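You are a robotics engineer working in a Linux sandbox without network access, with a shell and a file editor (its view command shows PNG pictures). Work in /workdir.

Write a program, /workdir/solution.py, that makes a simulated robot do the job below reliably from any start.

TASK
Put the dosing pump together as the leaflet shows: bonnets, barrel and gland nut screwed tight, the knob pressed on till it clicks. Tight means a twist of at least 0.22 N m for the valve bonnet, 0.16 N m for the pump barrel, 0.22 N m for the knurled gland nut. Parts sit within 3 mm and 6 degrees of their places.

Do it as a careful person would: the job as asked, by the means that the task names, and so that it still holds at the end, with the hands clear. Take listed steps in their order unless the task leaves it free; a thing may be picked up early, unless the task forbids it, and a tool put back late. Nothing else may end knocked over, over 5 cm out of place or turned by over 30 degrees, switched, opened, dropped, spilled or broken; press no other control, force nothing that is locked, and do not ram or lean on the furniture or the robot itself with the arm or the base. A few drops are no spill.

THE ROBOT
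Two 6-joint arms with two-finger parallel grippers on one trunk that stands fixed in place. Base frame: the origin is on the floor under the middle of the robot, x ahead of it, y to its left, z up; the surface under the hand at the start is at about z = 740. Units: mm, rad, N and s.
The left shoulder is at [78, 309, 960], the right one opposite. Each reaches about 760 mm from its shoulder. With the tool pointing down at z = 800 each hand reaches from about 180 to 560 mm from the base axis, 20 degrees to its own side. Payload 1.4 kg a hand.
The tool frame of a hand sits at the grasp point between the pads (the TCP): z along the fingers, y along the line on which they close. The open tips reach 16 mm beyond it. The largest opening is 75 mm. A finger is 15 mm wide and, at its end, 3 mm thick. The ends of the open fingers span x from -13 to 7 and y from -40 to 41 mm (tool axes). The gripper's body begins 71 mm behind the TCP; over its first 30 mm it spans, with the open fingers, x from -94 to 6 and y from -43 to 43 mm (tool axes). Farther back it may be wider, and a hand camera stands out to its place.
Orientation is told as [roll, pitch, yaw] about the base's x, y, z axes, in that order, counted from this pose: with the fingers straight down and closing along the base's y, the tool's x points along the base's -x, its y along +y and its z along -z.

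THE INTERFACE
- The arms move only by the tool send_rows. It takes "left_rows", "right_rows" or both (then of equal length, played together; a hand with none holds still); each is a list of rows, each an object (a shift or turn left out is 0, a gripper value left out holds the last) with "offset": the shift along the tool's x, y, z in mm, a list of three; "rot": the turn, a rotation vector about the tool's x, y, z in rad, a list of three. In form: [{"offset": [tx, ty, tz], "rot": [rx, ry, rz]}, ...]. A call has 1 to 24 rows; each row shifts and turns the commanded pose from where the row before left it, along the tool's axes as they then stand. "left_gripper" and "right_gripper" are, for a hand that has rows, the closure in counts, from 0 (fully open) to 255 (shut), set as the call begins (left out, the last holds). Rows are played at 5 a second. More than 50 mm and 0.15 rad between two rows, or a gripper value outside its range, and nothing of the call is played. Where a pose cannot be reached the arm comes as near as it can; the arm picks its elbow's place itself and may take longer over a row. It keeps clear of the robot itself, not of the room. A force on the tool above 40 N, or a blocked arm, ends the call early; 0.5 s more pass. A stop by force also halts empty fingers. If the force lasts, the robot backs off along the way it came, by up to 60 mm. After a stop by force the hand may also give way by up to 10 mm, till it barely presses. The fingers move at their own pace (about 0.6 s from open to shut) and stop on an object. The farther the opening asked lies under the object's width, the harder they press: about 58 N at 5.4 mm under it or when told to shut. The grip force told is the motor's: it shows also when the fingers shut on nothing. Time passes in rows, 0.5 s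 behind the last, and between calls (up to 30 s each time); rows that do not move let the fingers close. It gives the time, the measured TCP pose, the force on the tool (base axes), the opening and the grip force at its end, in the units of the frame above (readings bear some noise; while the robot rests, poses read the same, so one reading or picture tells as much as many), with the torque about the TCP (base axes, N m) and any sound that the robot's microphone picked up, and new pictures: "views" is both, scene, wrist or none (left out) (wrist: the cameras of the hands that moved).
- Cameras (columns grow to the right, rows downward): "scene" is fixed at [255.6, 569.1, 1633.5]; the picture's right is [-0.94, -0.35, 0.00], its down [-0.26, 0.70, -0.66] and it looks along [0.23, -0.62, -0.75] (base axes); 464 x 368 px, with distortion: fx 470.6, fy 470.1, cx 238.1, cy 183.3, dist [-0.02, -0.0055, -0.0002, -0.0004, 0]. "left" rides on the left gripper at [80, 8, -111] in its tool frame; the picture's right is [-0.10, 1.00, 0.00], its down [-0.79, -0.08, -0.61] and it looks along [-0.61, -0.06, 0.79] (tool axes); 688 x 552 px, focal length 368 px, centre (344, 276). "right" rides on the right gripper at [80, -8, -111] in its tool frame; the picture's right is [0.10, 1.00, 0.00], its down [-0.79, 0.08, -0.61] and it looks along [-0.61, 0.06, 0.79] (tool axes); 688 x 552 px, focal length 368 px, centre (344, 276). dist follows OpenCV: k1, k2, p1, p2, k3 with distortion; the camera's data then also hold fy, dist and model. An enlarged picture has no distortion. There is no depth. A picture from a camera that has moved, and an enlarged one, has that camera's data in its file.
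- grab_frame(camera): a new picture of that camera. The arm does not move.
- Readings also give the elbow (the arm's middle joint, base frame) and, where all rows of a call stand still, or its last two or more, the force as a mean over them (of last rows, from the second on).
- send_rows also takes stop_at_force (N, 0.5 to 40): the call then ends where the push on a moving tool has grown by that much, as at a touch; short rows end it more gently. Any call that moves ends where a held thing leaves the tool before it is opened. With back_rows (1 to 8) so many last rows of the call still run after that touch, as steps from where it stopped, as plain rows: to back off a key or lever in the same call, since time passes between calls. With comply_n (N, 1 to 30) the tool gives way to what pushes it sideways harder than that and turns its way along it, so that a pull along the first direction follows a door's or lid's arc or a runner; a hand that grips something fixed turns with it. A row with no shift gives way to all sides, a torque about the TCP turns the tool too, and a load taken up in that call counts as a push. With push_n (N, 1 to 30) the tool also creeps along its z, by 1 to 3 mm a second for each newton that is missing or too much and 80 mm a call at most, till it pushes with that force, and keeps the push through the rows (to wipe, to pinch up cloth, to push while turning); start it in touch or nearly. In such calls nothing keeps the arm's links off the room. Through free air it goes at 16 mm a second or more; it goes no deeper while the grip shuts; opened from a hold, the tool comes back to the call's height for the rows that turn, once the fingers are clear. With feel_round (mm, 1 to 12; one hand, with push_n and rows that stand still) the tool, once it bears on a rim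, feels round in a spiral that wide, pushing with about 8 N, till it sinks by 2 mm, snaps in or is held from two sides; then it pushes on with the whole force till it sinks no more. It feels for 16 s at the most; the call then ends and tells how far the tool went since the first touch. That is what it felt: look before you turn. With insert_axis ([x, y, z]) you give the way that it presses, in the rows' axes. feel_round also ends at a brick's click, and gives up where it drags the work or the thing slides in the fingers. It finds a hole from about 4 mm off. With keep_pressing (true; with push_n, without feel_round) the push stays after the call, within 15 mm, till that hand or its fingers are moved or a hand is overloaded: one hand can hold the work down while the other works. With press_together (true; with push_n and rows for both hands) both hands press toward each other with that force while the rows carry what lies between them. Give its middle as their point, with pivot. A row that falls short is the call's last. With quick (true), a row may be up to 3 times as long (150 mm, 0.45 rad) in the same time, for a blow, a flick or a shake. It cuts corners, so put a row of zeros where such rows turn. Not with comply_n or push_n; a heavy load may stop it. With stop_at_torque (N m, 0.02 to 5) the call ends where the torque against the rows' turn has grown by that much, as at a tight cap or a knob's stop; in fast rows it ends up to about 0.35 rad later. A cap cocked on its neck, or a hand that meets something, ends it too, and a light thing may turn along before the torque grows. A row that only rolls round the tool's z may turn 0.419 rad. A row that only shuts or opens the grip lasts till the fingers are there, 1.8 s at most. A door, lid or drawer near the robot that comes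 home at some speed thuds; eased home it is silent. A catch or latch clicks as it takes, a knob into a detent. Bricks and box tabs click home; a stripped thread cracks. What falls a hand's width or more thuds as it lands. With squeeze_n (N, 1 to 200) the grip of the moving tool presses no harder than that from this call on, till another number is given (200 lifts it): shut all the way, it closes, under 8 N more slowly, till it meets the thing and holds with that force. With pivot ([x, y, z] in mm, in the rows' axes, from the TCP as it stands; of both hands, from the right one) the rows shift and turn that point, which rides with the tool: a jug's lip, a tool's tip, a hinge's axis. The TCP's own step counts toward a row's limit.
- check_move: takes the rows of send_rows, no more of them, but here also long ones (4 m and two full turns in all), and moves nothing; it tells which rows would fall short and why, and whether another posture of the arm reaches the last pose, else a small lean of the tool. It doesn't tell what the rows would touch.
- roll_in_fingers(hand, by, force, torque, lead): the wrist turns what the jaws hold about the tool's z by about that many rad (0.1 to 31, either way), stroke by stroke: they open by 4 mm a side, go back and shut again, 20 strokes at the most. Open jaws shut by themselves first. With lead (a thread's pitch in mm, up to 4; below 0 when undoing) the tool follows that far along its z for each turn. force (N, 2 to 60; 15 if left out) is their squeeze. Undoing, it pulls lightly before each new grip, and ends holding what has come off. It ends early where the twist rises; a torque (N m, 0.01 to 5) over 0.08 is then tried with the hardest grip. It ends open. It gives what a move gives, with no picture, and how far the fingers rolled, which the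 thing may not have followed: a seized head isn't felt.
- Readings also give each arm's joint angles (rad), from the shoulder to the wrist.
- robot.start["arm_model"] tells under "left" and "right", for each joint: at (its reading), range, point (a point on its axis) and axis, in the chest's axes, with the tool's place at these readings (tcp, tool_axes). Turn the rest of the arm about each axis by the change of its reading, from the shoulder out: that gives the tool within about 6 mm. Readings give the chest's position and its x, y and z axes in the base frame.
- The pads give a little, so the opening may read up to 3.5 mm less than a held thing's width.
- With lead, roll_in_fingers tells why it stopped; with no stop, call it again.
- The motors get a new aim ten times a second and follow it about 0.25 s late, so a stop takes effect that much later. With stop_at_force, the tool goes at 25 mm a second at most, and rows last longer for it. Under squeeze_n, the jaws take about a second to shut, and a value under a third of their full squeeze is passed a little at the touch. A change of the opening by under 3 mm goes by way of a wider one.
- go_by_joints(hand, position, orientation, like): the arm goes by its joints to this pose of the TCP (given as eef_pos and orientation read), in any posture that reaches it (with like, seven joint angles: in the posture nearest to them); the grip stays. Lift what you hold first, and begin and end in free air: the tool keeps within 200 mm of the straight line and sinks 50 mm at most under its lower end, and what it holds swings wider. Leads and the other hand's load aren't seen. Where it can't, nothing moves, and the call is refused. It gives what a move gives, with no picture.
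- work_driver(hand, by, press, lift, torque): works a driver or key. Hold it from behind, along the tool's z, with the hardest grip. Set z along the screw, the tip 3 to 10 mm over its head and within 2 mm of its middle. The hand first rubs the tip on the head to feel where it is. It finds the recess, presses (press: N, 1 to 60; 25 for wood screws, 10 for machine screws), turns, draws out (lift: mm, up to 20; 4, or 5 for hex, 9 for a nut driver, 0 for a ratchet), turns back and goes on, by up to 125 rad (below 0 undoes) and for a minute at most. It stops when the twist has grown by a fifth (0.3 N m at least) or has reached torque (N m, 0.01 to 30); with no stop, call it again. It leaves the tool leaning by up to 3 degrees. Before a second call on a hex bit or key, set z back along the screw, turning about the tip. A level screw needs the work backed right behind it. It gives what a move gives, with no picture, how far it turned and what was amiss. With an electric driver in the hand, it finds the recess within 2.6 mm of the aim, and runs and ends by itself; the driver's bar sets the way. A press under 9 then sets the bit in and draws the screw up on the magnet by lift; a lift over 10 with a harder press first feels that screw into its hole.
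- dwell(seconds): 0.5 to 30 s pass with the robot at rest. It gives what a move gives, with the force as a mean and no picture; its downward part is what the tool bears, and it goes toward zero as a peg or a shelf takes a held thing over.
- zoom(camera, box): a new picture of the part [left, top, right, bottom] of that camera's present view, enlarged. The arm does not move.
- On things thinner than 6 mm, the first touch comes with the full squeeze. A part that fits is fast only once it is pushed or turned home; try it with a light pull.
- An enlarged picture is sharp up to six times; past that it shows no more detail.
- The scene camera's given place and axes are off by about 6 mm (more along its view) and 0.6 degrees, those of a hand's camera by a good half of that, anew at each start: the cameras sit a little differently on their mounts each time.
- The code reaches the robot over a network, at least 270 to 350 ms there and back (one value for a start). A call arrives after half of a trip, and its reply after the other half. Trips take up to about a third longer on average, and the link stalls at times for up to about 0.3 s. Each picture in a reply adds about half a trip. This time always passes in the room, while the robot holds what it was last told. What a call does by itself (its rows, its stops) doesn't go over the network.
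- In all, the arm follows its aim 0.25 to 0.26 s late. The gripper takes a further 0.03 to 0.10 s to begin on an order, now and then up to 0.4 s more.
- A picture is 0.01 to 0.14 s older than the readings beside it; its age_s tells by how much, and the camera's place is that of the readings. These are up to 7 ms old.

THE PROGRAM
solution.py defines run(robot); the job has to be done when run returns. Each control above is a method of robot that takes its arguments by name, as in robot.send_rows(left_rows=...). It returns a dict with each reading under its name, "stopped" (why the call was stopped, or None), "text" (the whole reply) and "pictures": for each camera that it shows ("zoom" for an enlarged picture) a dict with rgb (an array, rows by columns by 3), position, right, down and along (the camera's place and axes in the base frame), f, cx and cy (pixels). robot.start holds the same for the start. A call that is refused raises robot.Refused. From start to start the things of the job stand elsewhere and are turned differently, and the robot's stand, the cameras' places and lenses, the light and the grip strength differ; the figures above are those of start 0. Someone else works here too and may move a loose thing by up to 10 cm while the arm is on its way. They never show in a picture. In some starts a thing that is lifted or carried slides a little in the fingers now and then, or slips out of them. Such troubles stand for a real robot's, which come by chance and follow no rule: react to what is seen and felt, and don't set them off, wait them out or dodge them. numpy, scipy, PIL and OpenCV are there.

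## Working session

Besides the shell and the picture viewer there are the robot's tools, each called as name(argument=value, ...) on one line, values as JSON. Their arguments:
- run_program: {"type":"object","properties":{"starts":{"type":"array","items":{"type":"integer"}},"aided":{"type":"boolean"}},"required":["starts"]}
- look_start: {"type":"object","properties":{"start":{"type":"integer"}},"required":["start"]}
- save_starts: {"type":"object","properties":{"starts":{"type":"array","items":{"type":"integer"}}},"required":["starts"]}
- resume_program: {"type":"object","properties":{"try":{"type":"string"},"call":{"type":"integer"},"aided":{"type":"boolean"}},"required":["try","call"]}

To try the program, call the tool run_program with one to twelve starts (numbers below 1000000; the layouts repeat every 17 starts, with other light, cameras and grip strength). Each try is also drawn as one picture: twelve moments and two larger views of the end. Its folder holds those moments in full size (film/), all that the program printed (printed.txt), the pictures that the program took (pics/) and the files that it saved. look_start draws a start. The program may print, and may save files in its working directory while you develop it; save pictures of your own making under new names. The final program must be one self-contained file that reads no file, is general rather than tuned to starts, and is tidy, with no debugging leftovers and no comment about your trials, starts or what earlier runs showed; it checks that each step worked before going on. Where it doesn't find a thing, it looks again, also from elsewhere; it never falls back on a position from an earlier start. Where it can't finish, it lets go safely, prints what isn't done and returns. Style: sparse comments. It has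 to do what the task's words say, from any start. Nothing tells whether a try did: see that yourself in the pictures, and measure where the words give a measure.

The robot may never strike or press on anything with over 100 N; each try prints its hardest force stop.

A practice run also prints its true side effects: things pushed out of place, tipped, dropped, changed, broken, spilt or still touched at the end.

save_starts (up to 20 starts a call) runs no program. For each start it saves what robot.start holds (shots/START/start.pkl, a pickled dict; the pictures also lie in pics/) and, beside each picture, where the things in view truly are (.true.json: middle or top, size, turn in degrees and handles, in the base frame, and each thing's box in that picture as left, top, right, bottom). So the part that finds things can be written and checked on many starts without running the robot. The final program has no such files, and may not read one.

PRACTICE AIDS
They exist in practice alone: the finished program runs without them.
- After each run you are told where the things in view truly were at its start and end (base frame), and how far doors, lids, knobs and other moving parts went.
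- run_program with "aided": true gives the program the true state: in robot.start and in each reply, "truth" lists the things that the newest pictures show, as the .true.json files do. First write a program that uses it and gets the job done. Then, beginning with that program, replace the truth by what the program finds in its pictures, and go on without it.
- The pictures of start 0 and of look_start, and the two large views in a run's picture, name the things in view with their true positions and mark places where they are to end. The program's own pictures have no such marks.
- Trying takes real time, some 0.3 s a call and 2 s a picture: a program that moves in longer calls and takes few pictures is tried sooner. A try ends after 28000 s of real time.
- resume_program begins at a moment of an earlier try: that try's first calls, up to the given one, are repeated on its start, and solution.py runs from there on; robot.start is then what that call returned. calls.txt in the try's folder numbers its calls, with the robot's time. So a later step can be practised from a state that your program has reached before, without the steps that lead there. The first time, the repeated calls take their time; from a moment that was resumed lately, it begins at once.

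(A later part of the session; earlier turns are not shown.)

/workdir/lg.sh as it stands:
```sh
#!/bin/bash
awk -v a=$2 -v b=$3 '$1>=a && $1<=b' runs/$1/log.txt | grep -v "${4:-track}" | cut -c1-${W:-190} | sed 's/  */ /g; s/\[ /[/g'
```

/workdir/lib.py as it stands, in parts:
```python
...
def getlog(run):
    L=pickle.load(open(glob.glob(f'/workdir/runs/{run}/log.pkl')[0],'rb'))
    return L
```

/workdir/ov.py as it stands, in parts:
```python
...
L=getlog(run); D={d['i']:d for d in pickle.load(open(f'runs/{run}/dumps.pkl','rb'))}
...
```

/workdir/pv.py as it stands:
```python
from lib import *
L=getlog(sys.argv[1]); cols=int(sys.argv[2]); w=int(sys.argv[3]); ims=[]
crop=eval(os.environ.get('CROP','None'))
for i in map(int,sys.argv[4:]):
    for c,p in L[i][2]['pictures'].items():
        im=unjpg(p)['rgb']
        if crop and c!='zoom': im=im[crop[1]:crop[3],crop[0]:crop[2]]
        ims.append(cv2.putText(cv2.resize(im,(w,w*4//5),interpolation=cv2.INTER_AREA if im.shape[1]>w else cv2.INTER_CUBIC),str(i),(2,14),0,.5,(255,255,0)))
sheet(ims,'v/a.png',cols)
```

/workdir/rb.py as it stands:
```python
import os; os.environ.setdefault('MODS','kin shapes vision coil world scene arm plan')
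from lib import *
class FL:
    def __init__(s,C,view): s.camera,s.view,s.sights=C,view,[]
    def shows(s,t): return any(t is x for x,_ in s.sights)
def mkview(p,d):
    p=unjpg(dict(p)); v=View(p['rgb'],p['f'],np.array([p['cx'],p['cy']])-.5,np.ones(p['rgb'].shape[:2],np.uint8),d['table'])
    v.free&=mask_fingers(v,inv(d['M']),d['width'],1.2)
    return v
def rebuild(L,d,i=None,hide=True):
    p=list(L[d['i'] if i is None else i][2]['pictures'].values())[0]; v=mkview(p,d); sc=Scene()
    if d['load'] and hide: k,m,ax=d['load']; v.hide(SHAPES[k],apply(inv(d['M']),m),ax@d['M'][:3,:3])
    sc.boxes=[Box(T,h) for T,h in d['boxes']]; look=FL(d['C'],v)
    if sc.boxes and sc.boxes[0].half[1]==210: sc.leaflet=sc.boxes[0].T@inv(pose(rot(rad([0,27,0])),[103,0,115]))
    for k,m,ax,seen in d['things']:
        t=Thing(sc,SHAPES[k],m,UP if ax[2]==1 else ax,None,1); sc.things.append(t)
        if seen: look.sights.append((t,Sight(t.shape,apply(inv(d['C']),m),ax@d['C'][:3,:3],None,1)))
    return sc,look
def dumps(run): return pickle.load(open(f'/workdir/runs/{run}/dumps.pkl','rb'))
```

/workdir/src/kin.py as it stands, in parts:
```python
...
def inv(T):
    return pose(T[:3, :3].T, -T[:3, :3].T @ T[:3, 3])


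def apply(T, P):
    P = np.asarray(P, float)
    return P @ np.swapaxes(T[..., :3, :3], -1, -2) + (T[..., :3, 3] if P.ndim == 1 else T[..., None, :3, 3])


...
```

```bash
cd /workdir; echo == 50; grep "TROUBLE\|screwed\|GIVE\|SLID\|SEARCH\|MOVED\|CPU\|spring?\|take spring\|shielded" runs/031_start50/log.txt; for s in 35 37 39; do echo == $s; grep "TROUBLE\|GIVE\|SLID\|DROPPED\|RESULT\|FOUND\|CPU\|Error" runs/031_start$s/log.txt | cut -c1-170; done
```

```text
== 50
20 spring? [517.35 466.99 752.  ] 0.08 [544.9  465.06 737.89] [ 0.1   0.99 -0.14]
22 spring? [504.82 471.19 752.  ] 0.09 [521.22 479.01 740.47] [0.11 0.99 0.01]
24 spring? [522.94  58.22 752.  ] 0.43 [516.47  54.26 757.23] [ 0.03 -0.04  1.  ]
26 spring? [426.09 283.74 752.  ] 0.15 [431.28 277.26 747.43] [0.01 0.14 0.99]
29 spring? [ 672.57 -296.35  752.  ] 0.18 [ 667.9  -282.02  769.6 ] [ 0.99  0.05 -0.11]
32 spring? [544.41 263.28 752.  ] 0.09 [543.24 276.67 761.28] [-0.87  0.49 -0.04]
34 spring? [520.31 441.74 752.  ] 0.05 [535.23 442.04 753.09] [-0.99  0.03 -0.1 ]
36 spring? [546.16 309.81 752.  ] 0.20 [544.69 298.32 756.05] [ 0.88 -0.05  0.47]
38 spring? [542.63 458.15 752.  ] 0.10 [563.92 483.33 716.22] [0.94 0.13 0.3 ]
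40 spring? [454.06 467.88 752.  ] 0.01 [449.08 481.36 739.47] [ 0.06  0.99 -0.13]
42 spring? [468.22 331.08 752.  ] 0.18 [464.87 317.26 753.38] [0.03 0.12 0.99]
45 spring? [ 484.45 -489.15  752.  ] 0.15 [ 504.75 -495.63  750.09] [ 0.96 -0.06  0.27]
45 SEARCH spring None
52 spring? [ 275.3  -372.91  752.  ] 0.22 [ 255.46 -385.07  758.6 ] [ 0.81  0.59 -0.05]
57 spring? [518.41  -1.66 752.  ] 0.20 [514.35  -1.29 758.22] [ 0.98 -0.12 -0.13]
59 spring? [263.76  74.43 752.  ] 0.15 [258.82  53.2  738.55] [ 0.99 -0.03  0.11]
63 spring? [550.73 479.65 752.  ] 0.06 [552.29 487.31 735.18] [0.03 0.95 0.31]
65 spring? [606.56 702.95 752.  ] 0.06 [643.51 713.75 727.76] [ 0.89 -0.27  0.36]
69 spring? [ 386.26 -503.73  752.  ] 0.26 [ 374.13 -500.28  762.61] [ 0.05  1.   -0.08]
71 spring? [ 471.44 -497.58  752.  ] 0.13 [ 496.51 -497.25  740.2 ] [ 0.02  1.   -0.08]
73 spring? [ 435.4  -499.01  752.  ] 0.23 [ 425.55 -494.48  764.26] [ 0.04  0.99 -0.11]
77 spring? [ 572.23 -494.16  752.  ] 0.19 [ 559.59 -477.95  791.06] [0.27 0.96 0.05]
79 spring? [ 583.21 -494.47  752.  ] 0.22 [ 562.91 -478.09  794.9 ] [0.29 0.95 0.1 ]
82 spring? [515.4  -22.78 752.  ] 0.16 [528.37  -6.04 731.59] [ 0.12  0.98 -0.17]
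84 spring? [ 756.01 -483.02  752.  ] 0.14 [ 743.87 -494.87  744.05] [0.42 0.91 0.  ]
87 spring? [433.64 -20.76 752.  ] 0.16 [434.34 -17.73 753.53] [-0.02  1.    0.07]
90 spring? [424.76 261.41 752.  ] 0.11 [433.24 275.12 756.47] [0.5  0.86 0.02]
92 spring? [430.11 218.19 752.  ] 0.22 [432.84 230.8  757.49] [ 1.   -0.01  0.1 ]
96 spring? [ 309.5  -494.85  752.  ] 0.29 [ 304.87 -496.92  767.18] [ 0.05  1.   -0.08]
98 spring? [ 242.85 -211.8   752.  ] 0.09 [ 258.24 -223.14  726.05] [ 0.98 -0.08  0.17]
100 spring? [ 245.76 -277.14  752.  ] 0.10 [ 262.82 -283.02  712.33] [ 0.98 -0.06  0.18]
104 spring? [454.82 510.49 752.  ] 0.58 [459.75 510.92 743.01] [ 0.05 -0.02  1.  ]
104 shielded spring 6.45 6.94
162 take spring [516.81  54.31 756.  ] 7.00 left [15.   1.7  0. ]
180 take spring [457.87 510.4  748.  ] 0.69 left [15.   77.85  0.  ]
224 MOVED barrel [ 492.04 -238.67  779.91] [ 499.59 -245.09  779.99]
275   screwed 735.09 True
340   screwed 720.66 True
445   screwed 723.99 True
479 TROUBLE the piston catches on its way in
487 TROUBLE the piston catches on its way in
605   screwed 732.73 True
644 CPU 510.10 3672.36 650
== 35
33 DROPPED piston [545.24 -32.29 862.79]
37 FOUND piston [566.58 -54.67 792.48] [0. 0. 1.] [([573.0, -48.0, 792.0], 69.0, 0)]
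53 RESULT piston ok 0 [([317.0, 51.0, 792.0], 98.0, 0)] [([573.0, -48.0, 792.0], 69.0, 0)]
63 DROPPED ring [389.56  -9.1  822.7 ]
67 FOUND ring [346.82 -31.47 743.93] [0. 0. 1.] [([354.0, -28.0, 744.0], -133.0, 0)]
81 RESULT ring ok 0 [([445.0, 248.0, 751.0], 83.0, 0), ([376.0, 386.0, 748.0], -106.0, 0), ([363.0, -100.0, 744.0], -143.0, 0)] [([356.0, -25.0, 744.0], -138.0, 0)]
93 DROPPED nut [ 508.6  -196.19  843.14]
97 FOUND nut [ 506.8  -254.38  752.44] [0. 0. 1.] [([516.0, -248.0, 752.0], -3.0, 0)]
111 RESULT nut ok 0 [([409.0, -191.0, 752.0], -7.0, 0)] [([525.0, -247.0, 752.0], -3.0, 0)]
124 DROPPED bonnet [388.1   99.95 858.4 ]
137 FOUND bonnet [364.2   36.14 758.44] [ 0.02 -0.98 -0.21] [([370.0, 42.0, 757.0], -1.0, 102)]
184 RESULT bonnet ok 0 [([594.0, 86.0, 775.0], 88.0, 0), ([376.0, -10.0, 775.0], 138.0, 0)] [([594.0, 86.0, 775.0], 88.0, 0), ([300.0, -38.0, 757.0], 32.0, 102)]
196 DROPPED spring [391.36 325.03 801.9 ]
215 RESULT spring ok 0 [([445.0, 248.0, 751.0], 83.0, 0), ([376.0, 386.0, 748.0], -106.0, 0)] [([445.0, 248.0, 751.0], 83.0, 0), ([375.0, 138.0, 748.0], -148.0, 0)]
222 TROUBLE before the bush was moved
232 DROPPED seat [351.55 106.47 847.72]
242 FOUND seat [295.41 135.37 748.51] [0. 0. 1.] [([300.0, 138.0, 748.0], 39.0, 0)]
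256 RESULT seat ok 0 [([404.0, 63.0, 748.0], 173.0, 0), ([301.0, -43.0, 748.0], 45.0, 0)] [([404.0, 63.0, 748.0], 173.0, 0), ([300.0, 138.0, 748.0], 39.0, 0)]
266 DROPPED poppet [359.72 246.04 816.32]
272 FOUND poppet [343.55 269.56 755.03] [0. 0. 1.] [([346.0, 273.0, 755.0], -136.0, 0)]
286 RESULT poppet ok 0 [([346.0, 273.0, 755.0], -136.0, 0), ([660.0, 126.0, 755.0], 126.0, 0)] [([374.0, 230.0, 755.0], -143.0, 0), ([660.0, 126.0, 755.0], 126.0, 0)]
296 DROPPED knob [ 339.08 -126.84  838.43]
307 FOUND knob [ 300.   -179.65  751.08] [0. 0. 1.] [([309.0, -173.0, 751.0], 24.0, 0)]
321 RESULT knob ok 0 [([309.0, -173.0, 751.0], 24.0, 0)] [([305.0, -175.0, 751.0], 23.0, 0)]
334 DROPPED barrel [ 440.98 -257.63  868.08]
341 FOUND barrel [ 337.96 -294.46  763.57] [-0.97  0.23 -0.09] [([349.0, -290.0, 764.0], -78.0, 95)]
372 RESULT barrel ok 0 [([318.0, -340.0, 780.0], -145.0, 0)] [([451.0, -309.0, 780.0], 179.0, 0)]
376 CPU 298.98 1937.41 539
== 37
38 DROPPED piston [648.31 -31.54 896.88]
52 FOUND piston [791.7  -48.44 749.75] [ 0.99  0.02 -0.12] [([793.0, -50.0, 752.0], -88.0, 96)]
52 TROUBLE the piston can't be reached
64 FOUND piston [777.55 -51.6  752.81] [ 0.95 -0.19 -0.25] [([793.0, -50.0, 752.0], -88.0, 96)]
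64 TROUBLE the piston can't be reached
76 FOUND piston [786.19 -51.69 751.17] [ 0.96 -0.17 -0.24] [([793.0, -50.0, 752.0], -88.0, 96)]
76 TROUBLE the piston can't be reached
76 RESULT piston failed
86 DROPPED nut [ 625.78 -243.07  811.33]
92 FOUND nut [ 666.78 -292.14  752.45] [0. 0. 1.] [([667.0, -293.0, 752.0], -151.0, 0)]
106 RESULT nut ok 0 [([446.0, -223.0, 752.0], -141.0, 0)] [([667.0, -291.0, 752.0], -151.0, 0)]
118 DROPPED bush [620.16  47.67 794.08]
126 FOUND bush [675.3   36.77 747.44] [0. 0. 1.] [([678.0, 36.0, 748.0], -51.0, 0)]
130 TROUBLE the fingers don't get round the bush
163 RESULT bush ok 1 [([681.0, 31.0, 748.0], -51.0, 0)] [([387.0, -60.0, 748.0], -84.0, 0)]
173 DROPPED poppet [345.31  28.18 814.14]
177 FOUND poppet [317.15  30.58 755.  ] [0. 0. 1.] [([320.0, 32.0, 755.0], -142.0, 0)]
191 RESULT poppet ok 0 [([446.0, -117.0, 755.0], 103.0, 0), ([325.0, 29.0, 755.0], -141.0, 0)] [([446.0, -117.0, 755.0], 103.0, 0), ([328.0, -90.0, 755.0], -152.0, 0)]
204 DROPPED barrel [ 532.68 -148.82  849.64]
255 RESULT barrel not found
265 DROPPED spring [339.86  77.6  841.9 ]
287 RESULT spring ok 0 [([328.0, 31.0, 748.0], -145.0, 0), ([309.0, 75.0, 747.0], 114.0, 90)] [([289.0, 108.0, 748.0], -136.0, 0), ([309.0, 75.0, 747.0], 114.0, 90)]
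297 TROUBLE before the bonnet fell from the fingers
310 DROPPED seat [457.38  88.76 810.98]
315 FOUND seat [458.43 115.44 748.45] [0. 0. 1.] [([462.0, 116.0, 748.0], 146.0, 0)]
330 RESULT seat ok 0 [([467.0, 116.0, 748.0], 145.0, 0), ([514.0, 222.0, 748.0], 41.0, 0)] [([371.0, -149.0, 748.0], -150.0, 0), ([514.0, 222.0, 748.0], 41.0, 0)]
340 DROPPED knob [353.09 -11.52 803.85]
344 FOUND knob [305.58 -24.   751.03] [0. 0. 1.] [([307.0, -22.0, 751.0], 20.0, 0)]
358 RESULT knob ok 0 [([310.0, -28.0, 751.0], 19.0, 0)] [([434.0, 255.0, 751.0], 66.0, 0)]
368 DROPPED ring [496.54 109.52 815.78]
372 FOUND ring [523.1  158.33 743.87] [0. 0. 1.] [([526.0, 158.0, 744.0], -13.0, 0)]
386 RESULT ring ok 0 [([328.0, 31.0, 748.0], -145.0, 0), ([309.0, 75.0, 747.0], 114.0, 90), ([532.0, 157.0, 744.0], -14.0, 0)] [([328.0, 31.0, 748.0], -145.0, 0), ([309.0
391 CPU 540.78 2386.95 619
== 39
32 DROPPED ring [577.18  87.24 810.32]
36 FOUND ring [605.95  85.09 743.89] [0. 0. 1.] [([607.0, 95.0, 744.0], -167.0, 0)]
50 RESULT ring ok 0 [([501.0, 495.0, 748.0], 136.0, 0), ([619.0, 216.0, 748.0], -110.0, 0), ([609.0, 94.0, 744.0], -166.0, 0)] [([501.0, 495.0, 748.0], 136.0, 0), ([619.0
62 DROPPED nut [492.75 -52.55 820.62]
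66 FOUND nut [461.71 -74.27 752.48] [0. 0. 1.] [([465.0, -67.0, 752.0], -84.0, 0)]
80 RESULT nut ok 0 [([506.0, -109.0, 752.0], -96.0, 0)] [([309.0, 138.0, 752.0], -75.0, 0)]
86 TROUBLE before the bush was moved
98 DROPPED spring [503.78 431.73 827.6 ]
119 RESULT spring ok 0 [([501.0, 495.0, 748.0], 136.0, 0), ([619.0, 216.0, 748.0], -110.0, 0)] [([387.0, 36.0, 748.0], 7.0, 0), ([619.0, 216.0, 748.0], -110.0, 0)]
129 DROPPED poppet [425.85  96.78 830.35]
135 FOUND poppet [395.5  118.16 750.64] [-0.42  0.91 -0.  ] [([395.0, 124.0, 750.0], 26.0, 90)]
149 RESULT poppet ok 0 [([642.0, 262.0, 755.0], 171.0, 0), ([409.0, 104.0, 755.0], 44.0, 0)] [([642.0, 262.0, 755.0], 171.0, 0), ([432.0, -99.0, 749.0], 43.0, 90)]
162 DROPPED piston [618.43 -81.6  854.44]
166 FOUND piston [ 649.12 -111.56  792.42] [0. 0. 1.] [([656.0, -99.0, 792.0], -110.0, 0)]
176    SLID
198 RESULT piston ok 0 [([387.0, 96.0, 792.0], -77.0, 0)] [([387.0, 96.0, 792.0], -78.0, 0)]
210 DROPPED barrel [ 575.67 -249.19  862.76]
238 FOUND barrel [778.12 361.84 826.35] [0.07 1.   0.  ] [([458.0, -247.0, 764.0], -116.0, 95)]
238 TROUBLE the barrel can't be reached
268 FOUND barrel [ 451.51 -255.15  762.98] [-0.91  0.39 -0.09] [([458.0, -247.0, 764.0], -116.0, 95)]
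298 RESULT barrel ok 1 [([392.0, -174.0, 780.0], -112.0, 0)] [([458.0, -247.0, 764.0], -116.0, 95)]
308 DROPPED knob [389.08 -26.94 830.33]
312 FOUND knob [353.04 -68.81 751.02] [0. 0. 1.] [([357.0, -63.0, 751.0], -129.0, 0)]
329 RESULT knob ok 0 [([357.0, -63.0, 751.0], -129.0, 0)] [([315.0, -40.0, 751.0], -132.0, 0)]
340 DROPPED bonnet [410.01 327.3  844.54]
348 FOUND bonnet [308.   359.58 758.46] [-0.91 -0.34 -0.23] [([305.0, 364.0, 758.0], -70.0, 104)]
353 TROUBLE the bonnet didn't come between the fingers
361 FOUND bonnet [310.59 353.58 757.71] [-0.93 -0.28 -0.22] [([308.0, 358.0, 757.0], -69.0, 102)]
366 TROUBLE the bonnet didn't come between the fingers
374 FOUND bonnet [310.79 353.63 758.01] [-0.93 -0.29 -0.23] [([308.0, 358.0, 757.0], -68.0, 102)]
379 TROUBLE the bonnet didn't come between the fingers
379 RESULT bonnet failed
390 DROPPED seat [388.27 208.25 850.79]
396 FOUND seat [387.8  245.95 748.5 ] [ 0.    0.01 -1.  ] [([386.0, 252.0, 748.0], -108.0, 180)]
430 RESULT seat ok 0 [([388.0, 175.0, 748.0], -176.0, 0), ([353.0, 256.0, 748.0], -85.0, 0)] [([388.0, 175.0, 748.0], -176.0, 0), ([306.0, 332.0, 748.0], -46.0, 0)]
434 CPU 562.78 2597.91 616
```

```bash
cd /workdir && export OMP_NUM_THREADS=1; W=200 ./lg.sh 031_start39 348 367 track; echo; W=200 ./lg.sh 031_start35 137 160 track; echo; W=220 ./lg.sh 031_start50 446 530 'track' | head -90
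```

```text
348 stray? bonnet 0.97 0.61 [308.48 359.5 757.21] [-0.91 -0.34 -0.24]
348 FOUND bonnet [308. 359.58 758.46] [-0.91 -0.34 -0.23] [([305.0, 364.0, 758.0], -70.0, 104)]
348 CHECKPOINT
348 fetch bonnet inf 7.26 13
348 take bonnet [308. 359.58 758.46] 0.18 left [-98.42 20.41 -103.42]
352 down [-1.81 -0.48 -1.06]
353 shut 38.80 50.20
353 TROUBLE the bonnet didn't come between the fingers
355 SEARCH bonnet [308.18 359.25 758.58]
358 stray? bonnet 0.99 0.63 [310.38 353.29 758. ] [-0.93 -0.28 -0.22]
359 stray? bonnet 0.99 0.64 [310.16 353.41 757.88] [-0.93 -0.28 -0.22]
361 stray? bonnet 0.98 0.63 [311.27 354.21 756.75] [-0.93 -0.28 -0.22]
361 FOUND bonnet [310.59 353.58 757.71] [-0.93 -0.28 -0.22] [([308.0, 358.0, 757.0], -69.0, 102)]
361 CHECKPOINT
361 fetch bonnet inf 7.27 13
361 take bonnet [310.59 353.58 757.71] 0.20 left [-97.73 16.8 -102.73]
365 down [-0.17 0.62 -0.08]
366 shut 39.90 50.30
366 TROUBLE the bonnet didn't come between the fingers

137 stray? bonnet 0.97 0.60 [364.73 36.52 758.37] [0.02 -0.98 -0.22]
137 FOUND bonnet [364.2 36.14 758.44] [0.02 -0.98 -0.21] [([370.0, 42.0, 757.0], -1.0, 102)]
137 CHECKPOINT
137 fetch bonnet inf 9.22 14
137 take bonnet [364.2 36.14 758.44] 1.53 left [96.91 -88.95 101.91]
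141 stray? piston 1.04 0.70 [305.95 39.96 795.09] [0.02 0.01 1. ]
141 MOVED piston [311.61 46.85 792.97] [304.71 38.63 792.6 ]
142 down [0.11 -1.08 1.6 ]
143 shut 27.90 57.90
147 load bonnet 0.58 [0.31 0.11 -2.06] [0.1 -0.23 0.85]
147 hover [0.2 -0.84 0.11] [-55.72 97.28]
148 gate [-1.97 2.68 -5.13] [0.01 -0.51 -0.39 0.19 0.13 0.06]
149 reading [-1.41 2.91 1.82]
152 set down bonnet True [-2.05 0.53 3.31] [([300.0, -38.0, 757.0], 32.0, 102)]
152 fetch bonnet 7.21 4.38 56
152 take bonnet [291.54 -41.56 760.91] 1.11 right [73.65 -55.96 103.65]
158 down [1.8 0.82 0.36]
159 shut 28.10 58.40

446 sits? barrel True [-0.69 0.26 0.08] 0.38 [([485.0, 100.0, 823.0], -18.0, 0)]
446 CHECKPOINT
446 fetch piston 6.38 1.72 21
446 take piston [692.45 -275.53 790.33] 0.63 right [53. 2.2 0. ]
453 down [-0.2 -0.44 2.03]
454 shut 11.00 49.60
459 load piston 0.74 [0.95 -0.16 0.41] [0.1 0.46 -0.13]
459 hover [-1.61 -0.27 -2.2 ] [60.11 53.16]
460 gate [0.8 0.17 -0.93] [0.02 -0.24 0.16 0.05 -0.06 0.07]
461 reading [-0.72 1.91 1.21]
465 set down piston False [0. 0. 0.] [([320.0, 134.0, 792.0], -155.0, 0)]
465 fetch piston 0.39 inf 75
465 take piston [309.28 136.91 792.5 ] 0.39 left [25. -33.24 0. ]
472 down [-0.73 0.34 -0.96]
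473 shut 11.20 50.20
477 load piston 0.74 [0.5 0.08 -1.07] [0.4 -0.2 -0.18]
477 hover [2.25 0.54 -3.02] [-24.85 24.65]
478 gate [0.15 -0.5 -0.58] [0.08 0.15 -0.4 0.44 0.21 -0.11]
479 halfway [-2.32 1.37 12.72]
479 TROUBLE the piston catches on its way in
479 CHECKPOINT
485 load piston 0.74 [0.49 0.11 -0.96] [-0.04 -0.01 0.02]
485 hover [1.11 2. -3.6 ] [-24.85 24.7 ]
486 gate [0.09 -0.56 0.15] [0.14 0.58 -0.96 0.89 0.33 -0.13]
487 halfway [-2.44 1.7 12.46]
487 TROUBLE the piston catches on its way in
487 CHECKPOINT
493 load piston 0.73 [0.43 0.15 -0.86] [-0.05 0.12 0.02]
493 hover [-0.65 0.23 -1.71] [-33.47 24.77]
494 gate [-0.12 -0.25 1.12] [-0.03 -0.09 0.48 -0.66 0.05 0.06]
495 reading [0.18 -0.74 0.31]
498 set down piston True [0.42 -0.41 0.07] [([319.0, 131.0, 792.0], -155.0, 0)]
498 fetch piston 0.09 inf 75
498 take piston [310.6 133.85 792.57] 0.09 left [25. -33.59 0. ]
503 down [-0.37 1.48 -1.11]
504 shut 11.10 50.00
508 load piston 0.73 [0.47 -0.02 -1.22] [0.34 -0.08 -0.16]
508 hover [1.37 0.47 -2.91] [-24.85 24.48]
509 gate [0.03 0.1 0.02] [0.04 0.05 -0.07 0.07 0.06 0.07]
510 halfway [0.4 -0. 0.59]
511 halfway [0.44 -0.62 3.31]
512 reading [-0.01 0.15 -0.46]
512 seen [-0.01 0.15 -0.46] [-0.3, 0.0, 2.3] [([485.0, 100.0, 854.0], -146.0, 0)]
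515 sits? piston True [0.88 -0.67 0.04] 1.34 [([485.0, 100.0, 854.0], -146.0, 1)]
515 CHECKPOINT
516 sits? piston True [1.19 -0.66 0.01] 2.26 [([485.0, 100.0, 854.0], -146.0, 1)]
516 fetch bush 0.69 inf 35
516 take bush [568.5 119.54 746.74] 0.63 left [30. -69.56 0. ]
520 down [-2.39 1.24 -2.84]
522 down [0.74 -0.32 -0.06]
523 shut 36.00 50.20
527 load bush 0.64 [0.87 -0.07 0.27] [-0.4 0.38 0.24]
527 hover [-1.68 -0.16 -1.85] [-24.85 30.66]
528 gate [-0.53 -0.65 -0.25] [-0.02 -0.13 0.2 -0.25 0.15 -0.11]
529 halfway [0.8 0. 2.31]
530 halfway [-0.34 -0.23 -0.6 ]
```

```bash
cd /workdir && export OMP_NUM_THREADS=1; python pv.py 031_start50 4 400 46 47 48 49 50 102 103 104;  W=200 ./lg.sh 031_start39 210 240 track | grep -v track | head -50
```

```text
210 DROPPED barrel [575.67 -249.19 862.76]
211 SEARCH barrel [575.67 -249.19 862.76]
214 stray? barrel 0.52 0.18 [822.79 -534.91 759.88] [0.98 -0.15 -0.16]
216 stray? barrel 0.48 0.27 [455.14 -252.38 765.73] [0.97 -0.1 -0.22]
221 stray? barrel 0.42 0.02 [790.59 -82.72 753.22] [0.2 0.96 -0.19]
222 stray? barrel 0.83 0.40 [484.88 69.37 793.9 ] [-0.1 -0.99 -0.09]
223 stray? barrel 0.80 0.38 [493.81 132.5 815.78] [0.17 0.72 0.68]
225 stray? barrel 0.72 0.30 [492.14 83.93 774.74] [-0.56 0.33 0.75]
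227 stray? barrel 0.84 0.39 [489.31 76.15 774. ] [-0.14 0.68 0.72]
229 stray? barrel 0.68 0.29 [480.16 87.18 789.02] [-0.62 -0.19 0.76]
231 stray? barrel 0.56 0.22 [762.99 -58.16 767.07] [0.82 -0.5 0.27]
234 stray? barrel 1.03 0.67 [766.41 365.16 828.31] [-0.11 0.99 0.05]
236 stray? barrel 0.51 0.17 [753.34 359.23 823.65] [0.99 0.11 -0.08]
238 stray? barrel 0.46 0.16 [772.93 353.7 832.2 ] [0.18 0.98 -0.09]
238 FOUND barrel [778.12 361.84 826.35] [0.07 1. 0. ] [([458.0, -247.0, 764.0], -116.0, 95)]
238 CHECKPOINT
238 fetch barrel inf inf 0
238 TROUBLE the barrel can't be reached
239 SEARCH barrel [778.12 361.84 826.35]
```

View /workdir/v/a.png

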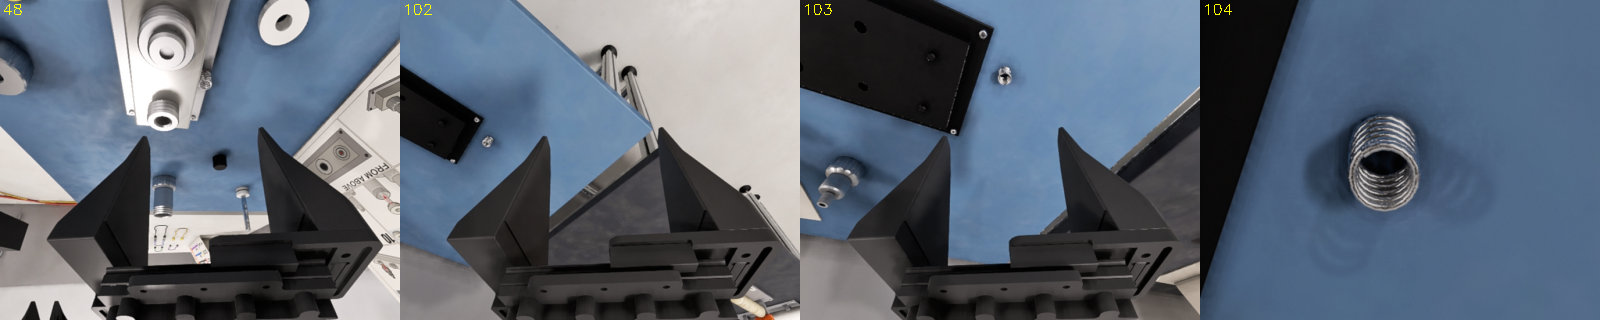

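```bash
cd /workdir && export OMP_NUM_THREADS=1; cat > an26.py <<'EOF'
from rb import *
run='031_start50'; L=getlog(run); D=dumps(run)
for d in D:
    if d['i'] in (477,485,508):
        T=d['C']@inv(d['M']); k,m,ax=d['load']; b=[x for x in d['things'] if x[0]=='barrel'][0]; bo=[x for x in d['things'] if x[0]=='boss'][0]
        print(d['i'],'est mid',apply(T,m)-b[1],'axis',T[:3,:3]@ax,b[1],b[3],bo[1],[x[0] for x in d['things'] if x[3]],d['wobble'])
        print('   true',[(t['name'],t['centre'],t['tilt'],t['yaw']) for t in L[d['i']][2]['truth'] if 'pist' in t['name'] or 'barrel' in t['name']])
for i in list(range(477,481))+list(range(485,489))+list(range(508,513)):
    r=L[i][2]; print(i,L[i][0],r['left_eef_pos'],r['left_ft_force'],r['stopped'])
EOF
python an26.py; W=200 ./lg.sh 031_start50 477 478 xx;  W=200 ./lg.sh 031_start50 508 509 xx; python ov.py 031_start50 500 3 477:barrel 485:barrel 508:barrel 477:load 485:load 508:load
```

```text
477 est mid [  3.9   -2.22 107.82] axis [ 0.04 -0.05  1.  ] [476.85 107.23 823.36] True [476.95 107.13 789.9 ] ['bush', 'knob', 'bonnet', 'bonnet', 'barrel'] [ 0.32 -0.74  0.09 -0.   -0.    0.  ]
   true [('piston', [488.0, 98.0, 931.0], 4, -143.0), ('pump barrel', [485.0, 100.0, 823.0], 0, -18.0)]
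485 est mid [  3.58   1.34 107.14] axis [ 0.05 -0.01  1.  ] [476.89 107.19 823.39] True [476.95 107.13 789.9 ] ['bush', 'knob', 'bonnet', 'barrel'] [ 0.26 -0.1   0.08  0.   -0.    0.  ]
   true [('piston', [488.0, 101.0, 930.0], 3, -149.0), ('pump barrel', [485.0, 100.0, 823.0], 0, -18.0)]
508 est mid [  3.24  -2.   107.82] axis [ 0.04 -0.04  1.  ] [476.93 107.17 823.25] True [476.91 107.16 789.87] ['bush', 'knob', 'bonnet', 'bonnet', 'barrel'] [ 0.13 -0.4   0.07 -0.   -0.    0.  ]
   true [('piston', [487.0, 98.0, 931.0], 4, -143.0), ('pump barrel', [485.0, 100.0, 823.0], 0, -18.0)]
477 send_rows [486.3, 91.3, 970.4] [3.0, -1.3, 0.6] None
478 send_rows [482.7, 93.4, 963.5] [3.0, -1.5, 0.5] None
479 send_rows [477.8, 96.9, 954.7] [0.6, -0.2, 5.2] None
480 send_rows [478.5, 97.3, 973.2] [-0.1, 0.1, -3.1] None
485 send_rows [486.0, 94.5, 970.1] [3.8, -1.3, 0.1] None
486 send_rows [481.5, 93.1, 964.5] [2.7, -0.9, 0.3] None
487 send_rows [476.6, 94.5, 954.4] [-0.8, 0.8, 3.5] None
488 send_rows [477.3, 93.4, 973.4] [-0.7, 1.0, -2.0] None
508 send_rows [485.6, 91.5, 970.8] [3.0, -1.6, -0.8] None
509 send_rows [482.7, 93.4, 964.3] [1.2, -0.9, -1.1] None
510 send_rows [481.0, 95.5, 942.9] [1.4, -0.5, -1.4] None
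511 send_rows [480.8, 94.6, 919.4] [-0.3, 0.2, 0.0] None
512 send_rows [480.2, 95.2, 892.7] [-0.3, 0.0, 2.3] None
477 load piston 0.74 [0.5 0.08 -1.07] [0.4 -0.2 -0.18]
477 track barrel 0.60 5 [0.59 -1.07 0.15]
477 track bonnet 0.67 5 [0.7 -0.63 -1.33]
477 track bonnet 0.41 6 [0.06 0.37 -2.31]
477 track boss 0.00 0 [0. 0. 0.]
477 track bush 0.84 5 [-0. 0.74 -4.16]
477 track port 0.00 0 [0. 0. 0.]
477 track poppet 0.00 0 [0. 0. 0.]
477 track knob 0.80 3 [-4.15 -2.81 10.16]
477 track seat 0.00 0 [0. 0. 0.]
477 hover [2.25 0.54 -3.02] [-24.85 24.65]
478 gate [0.15 -0.5 -0.58] [0.08 0.15 -0.4 0.44 0.21 -0.11]
508 load piston 0.73 [0.47 -0.02 -1.22] [0.34 -0.08 -0.16]
508 track barrel 0.60 2 [0.33 -0.69 0.17]
508 track bonnet 0.66 2 [0.22 -0.76 -0.17]
508 track bonnet 0.51 3 [-0.03 1. -2.19]
508 track boss 0.00 0 [0. 0. 0.]
508 track bush 0.85 3 [-0.32 1.23 -4.27]
508 track ring 0.00 0 [0. 0. 0.]
508 track port 0.00 0 [0. 0. 0.]
508 track poppet 0.00 0 [0. 0. 0.]
508 track knob 0.79 2 [-4.14 -2.56 10.13]
508 track seat 0.00 0 [0. 0. 0.]
508 hover [1.37 0.47 -2.91] [-24.85 24.48]
509 gate [0.03 0.1 0.02] [0.04 0.05 -0.07 0.07 0.06 0.07]
```

View /workdir/v/a.png

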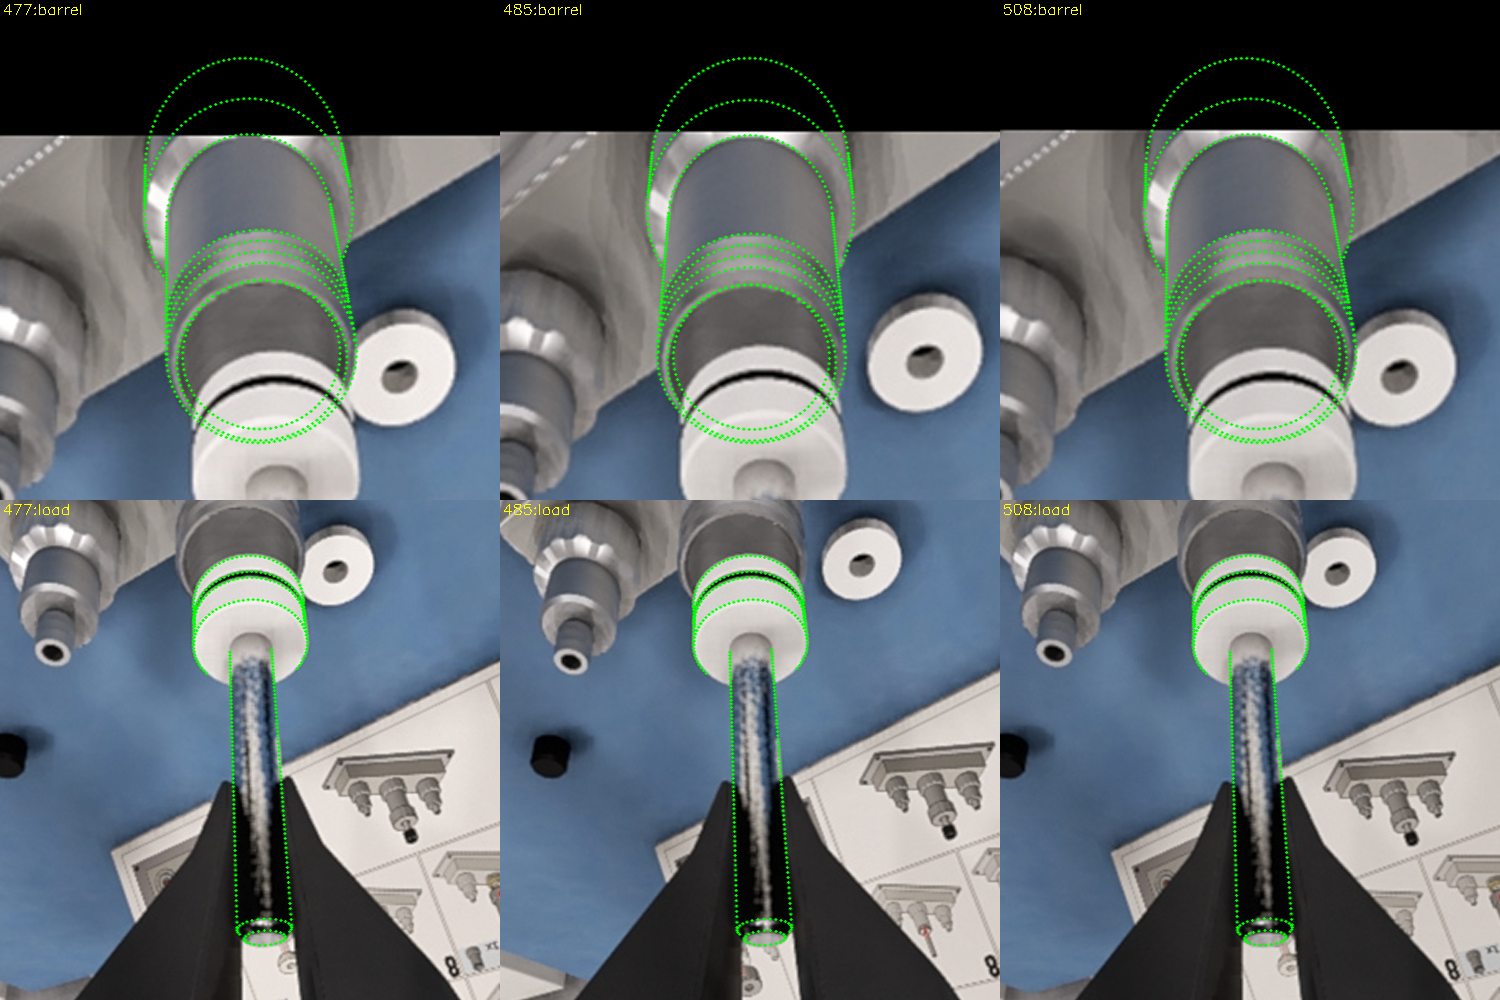

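```bash
cd /workdir && for r in runs/02[1-8]_start* runs/030_start* runs/031_start50; do echo $r $(awk '/ take /{k=$3} /halfway|reading/{if(k=="piston"||k=="bush"||k=="nut") printf "%s:%s ", substr(k,1,1), $0}' $r/log.txt | sed 's/[0-9]* *halfway/H/g; s/[0-9]* *reading/R/g; s/\[ *[-0-9.]* *[-0-9.]* *\([-0-9.]*\) *\]/\1/g; s/  */ /g; s/: /:/g'); done | cut -c1-260; grep -h TROUBLE runs/02[1-8]_start*/log.txt runs/030_start{28,29,94}/log.txt runs/031_start50/log.txt | cut -d' ' -f3- | sort | uniq -c | sort -rn
```

```text
runs/021_start18 p:R 6.72 b:R 7.68 b:R 7.16 b:R 2.47 b:R 6.33 b:R 4.5 n:R 12.84 n:R 7.27 n:R 0.16
runs/021_start20
runs/021_start25 p:R 3.25 b:R 0. n:R 3.96
runs/021_start30 p:R 10.72 b:R 10.01 b:R 2.79 n:R 0.88
runs/021_start77 p:R 3.88 b:R 4.09 n:R 1.02
runs/022_start20
runs/023_start6
runs/024_start6
runs/025_start15
runs/026_start14 n:R 0.24 n:R 0.4
runs/026_start15 b:R 0.88 b:R 1.11
runs/027_start0 p:H 6.89 p:R 0.83 b:H 1.45 b:R 0.34 n:H 0.84 n:R 0.27
runs/027_start14 p:R -0.2 p:H 0.36 p:R -0.4 b:H 2.58 b:R -0.41 n:R 0.79 n:H 2.85 n:R -0.09
runs/027_start15 p:H 0.85 p:R -0.64 b:R 0.96 b:H 4.43 b:R 0.45 n:H 2.12 n:R 3.78
runs/027_start20 p:R 0.94 p:H 6.96 p:R -0.71 b:R -0.29 b:H 3.25 b:R 2.13 n:H -3.76 n:R 11.21 n:R 0.09
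runs/027_start6 p:R 0.09 p:H 7.28 p:R -0.93 b:H -0.96 b:R 0.73 n:H 4.98 n:R 24.88 n:H 0.51 n:R 0.41
runs/028_start19 p:R 1.02 p:H 4.51 p:R 0.17 b:H 5.83 b:R 0.96 n:R 1.58 n:H 0.19 n:R 2.02
runs/028_start21 p:R 0.68 p:H 15.2 p:R 15.22 p:R -0.52 p:R 0.11 p:H 21.88 p:R 41.75 p:R -0.9 p:H 2.11 p:R -0.9 b:H 3.08 b:R 0.23 n:R 2.72 n:H 2.21 n:R 0.
runs/028_start22 p:R 0.97 p:H -0.34 p:R 2.56 b:H 0.84 b:R -1. n:H 0.02 n:R 0.22
runs/028_start24 p:R 2.65 p:H 2.8 p:R 0.21 b:R 4.64 b:H 0.69 b:R 1.02 n:H 2.54 n:R 0.56
runs/028_start27 p:R 4.23 p:R 2.32 p:H 6.46 p:R -0.78 b:H 0.28 b:R 2.71 b:H 0.03 b:R 5.96 b:R 2.26 n:H 5.01 n:R 0.74
runs/030_start28 p:H 2.51 p:H 0.79 p:R -0.93 b:H -1.04 b:H -0.03 b:R 0.04 n:H -0.83 n:H 1.2 n:R -0.13
runs/030_start29 p:H 0.8 p:H 2.19 p:R 0.13 b:H -1.36 b:H 0.71 b:R 4.05 b:R 3.75 n:H -1.34 n:H 6.38 n:R 0.82
runs/030_start33
runs/030_start94 p:H -1.47 p:H 3.7 p:R -1.12 b:H -0.65 b:H 0.23 b:R -0.59 n:H 2.86 n:H -0.84 n:R -0.24
runs/031_start50 p:R 1.21 p:H 12.72 p:H 12.46 p:R 0.31 p:H 0.59 p:H 3.31 p:R -0.46 b:H 2.31 b:H -0.6 b:R -0.19 n:H 1.5 n:H 2.95 n:R 0.38
      9 the nut doesn't come tight in its place
      7 the left arm was stopped: out of reach
      6 the right arm was stopped: out of reach
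      4 the bush isn't where it was
      4 the bush doesn't go in
      3 the nut doesn't go in
      2 the seat doesn't go in
      2 the ring doesn't go in
      2 the piston has slid in the fingers
      2 the piston doesn't go in
      2 the piston catches on its way in
      2 the fingers don't get round the poppet
      2 the fingers don't get round the piston
      2 the fingers don't get round the nut
      2 the fingers don't get round the bush
      2 the bush can't be reached
      1 the spring isn't where it was
      1 the seat was moved
      1 the seat isn't where it was
      1 the ring isn't where it was
      1 the ring fell from the fingers
      1 the ring doesn't sit right
      1 the ring doesn't come over its place
      1 the ring can't be reached
      1 the poppet doesn't go in
      1 the poppet can't be reached
      1 the piston isn't where it was
      1 the piston fell from the fingers
      1 the piston didn't come between the fingers
      1 the nut was moved
      1 the nut has slid in the fingers
      1 the nut fell from the fingers
      1 the left arm was stopped: stopped in row 7 (left hand): the force on the tool passed its limit at 55 N (the readings are from after the stop); the commanded pose is now the measured one
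      1 the left arm was stopped: stopped in row 7 (left hand): the force on the tool passed its limit at 47 N (the readings are from after the stop); the commanded pose is now the measured one
      1 the knob isn't where it was
      1 the fingers don't get round the seat
      1 the bush fell from the fingers
      1 the bush doesn't sit right
      1 the barrel fell from the fingers
      1 the barrel doesn't go inawk: fatal: cannot open file `runs/022_start20/log.txt' for reading: No such file or directory
awk: fatal: cannot open file `runs/023_start6/log.txt' for reading: No such file or directory
awk: fatal: cannot open file `runs/024_start6/log.txt' for reading: No such file or directory
awk: fatal: cannot open file `runs/025_start15/log.txt' for reading: No such file or directory
```

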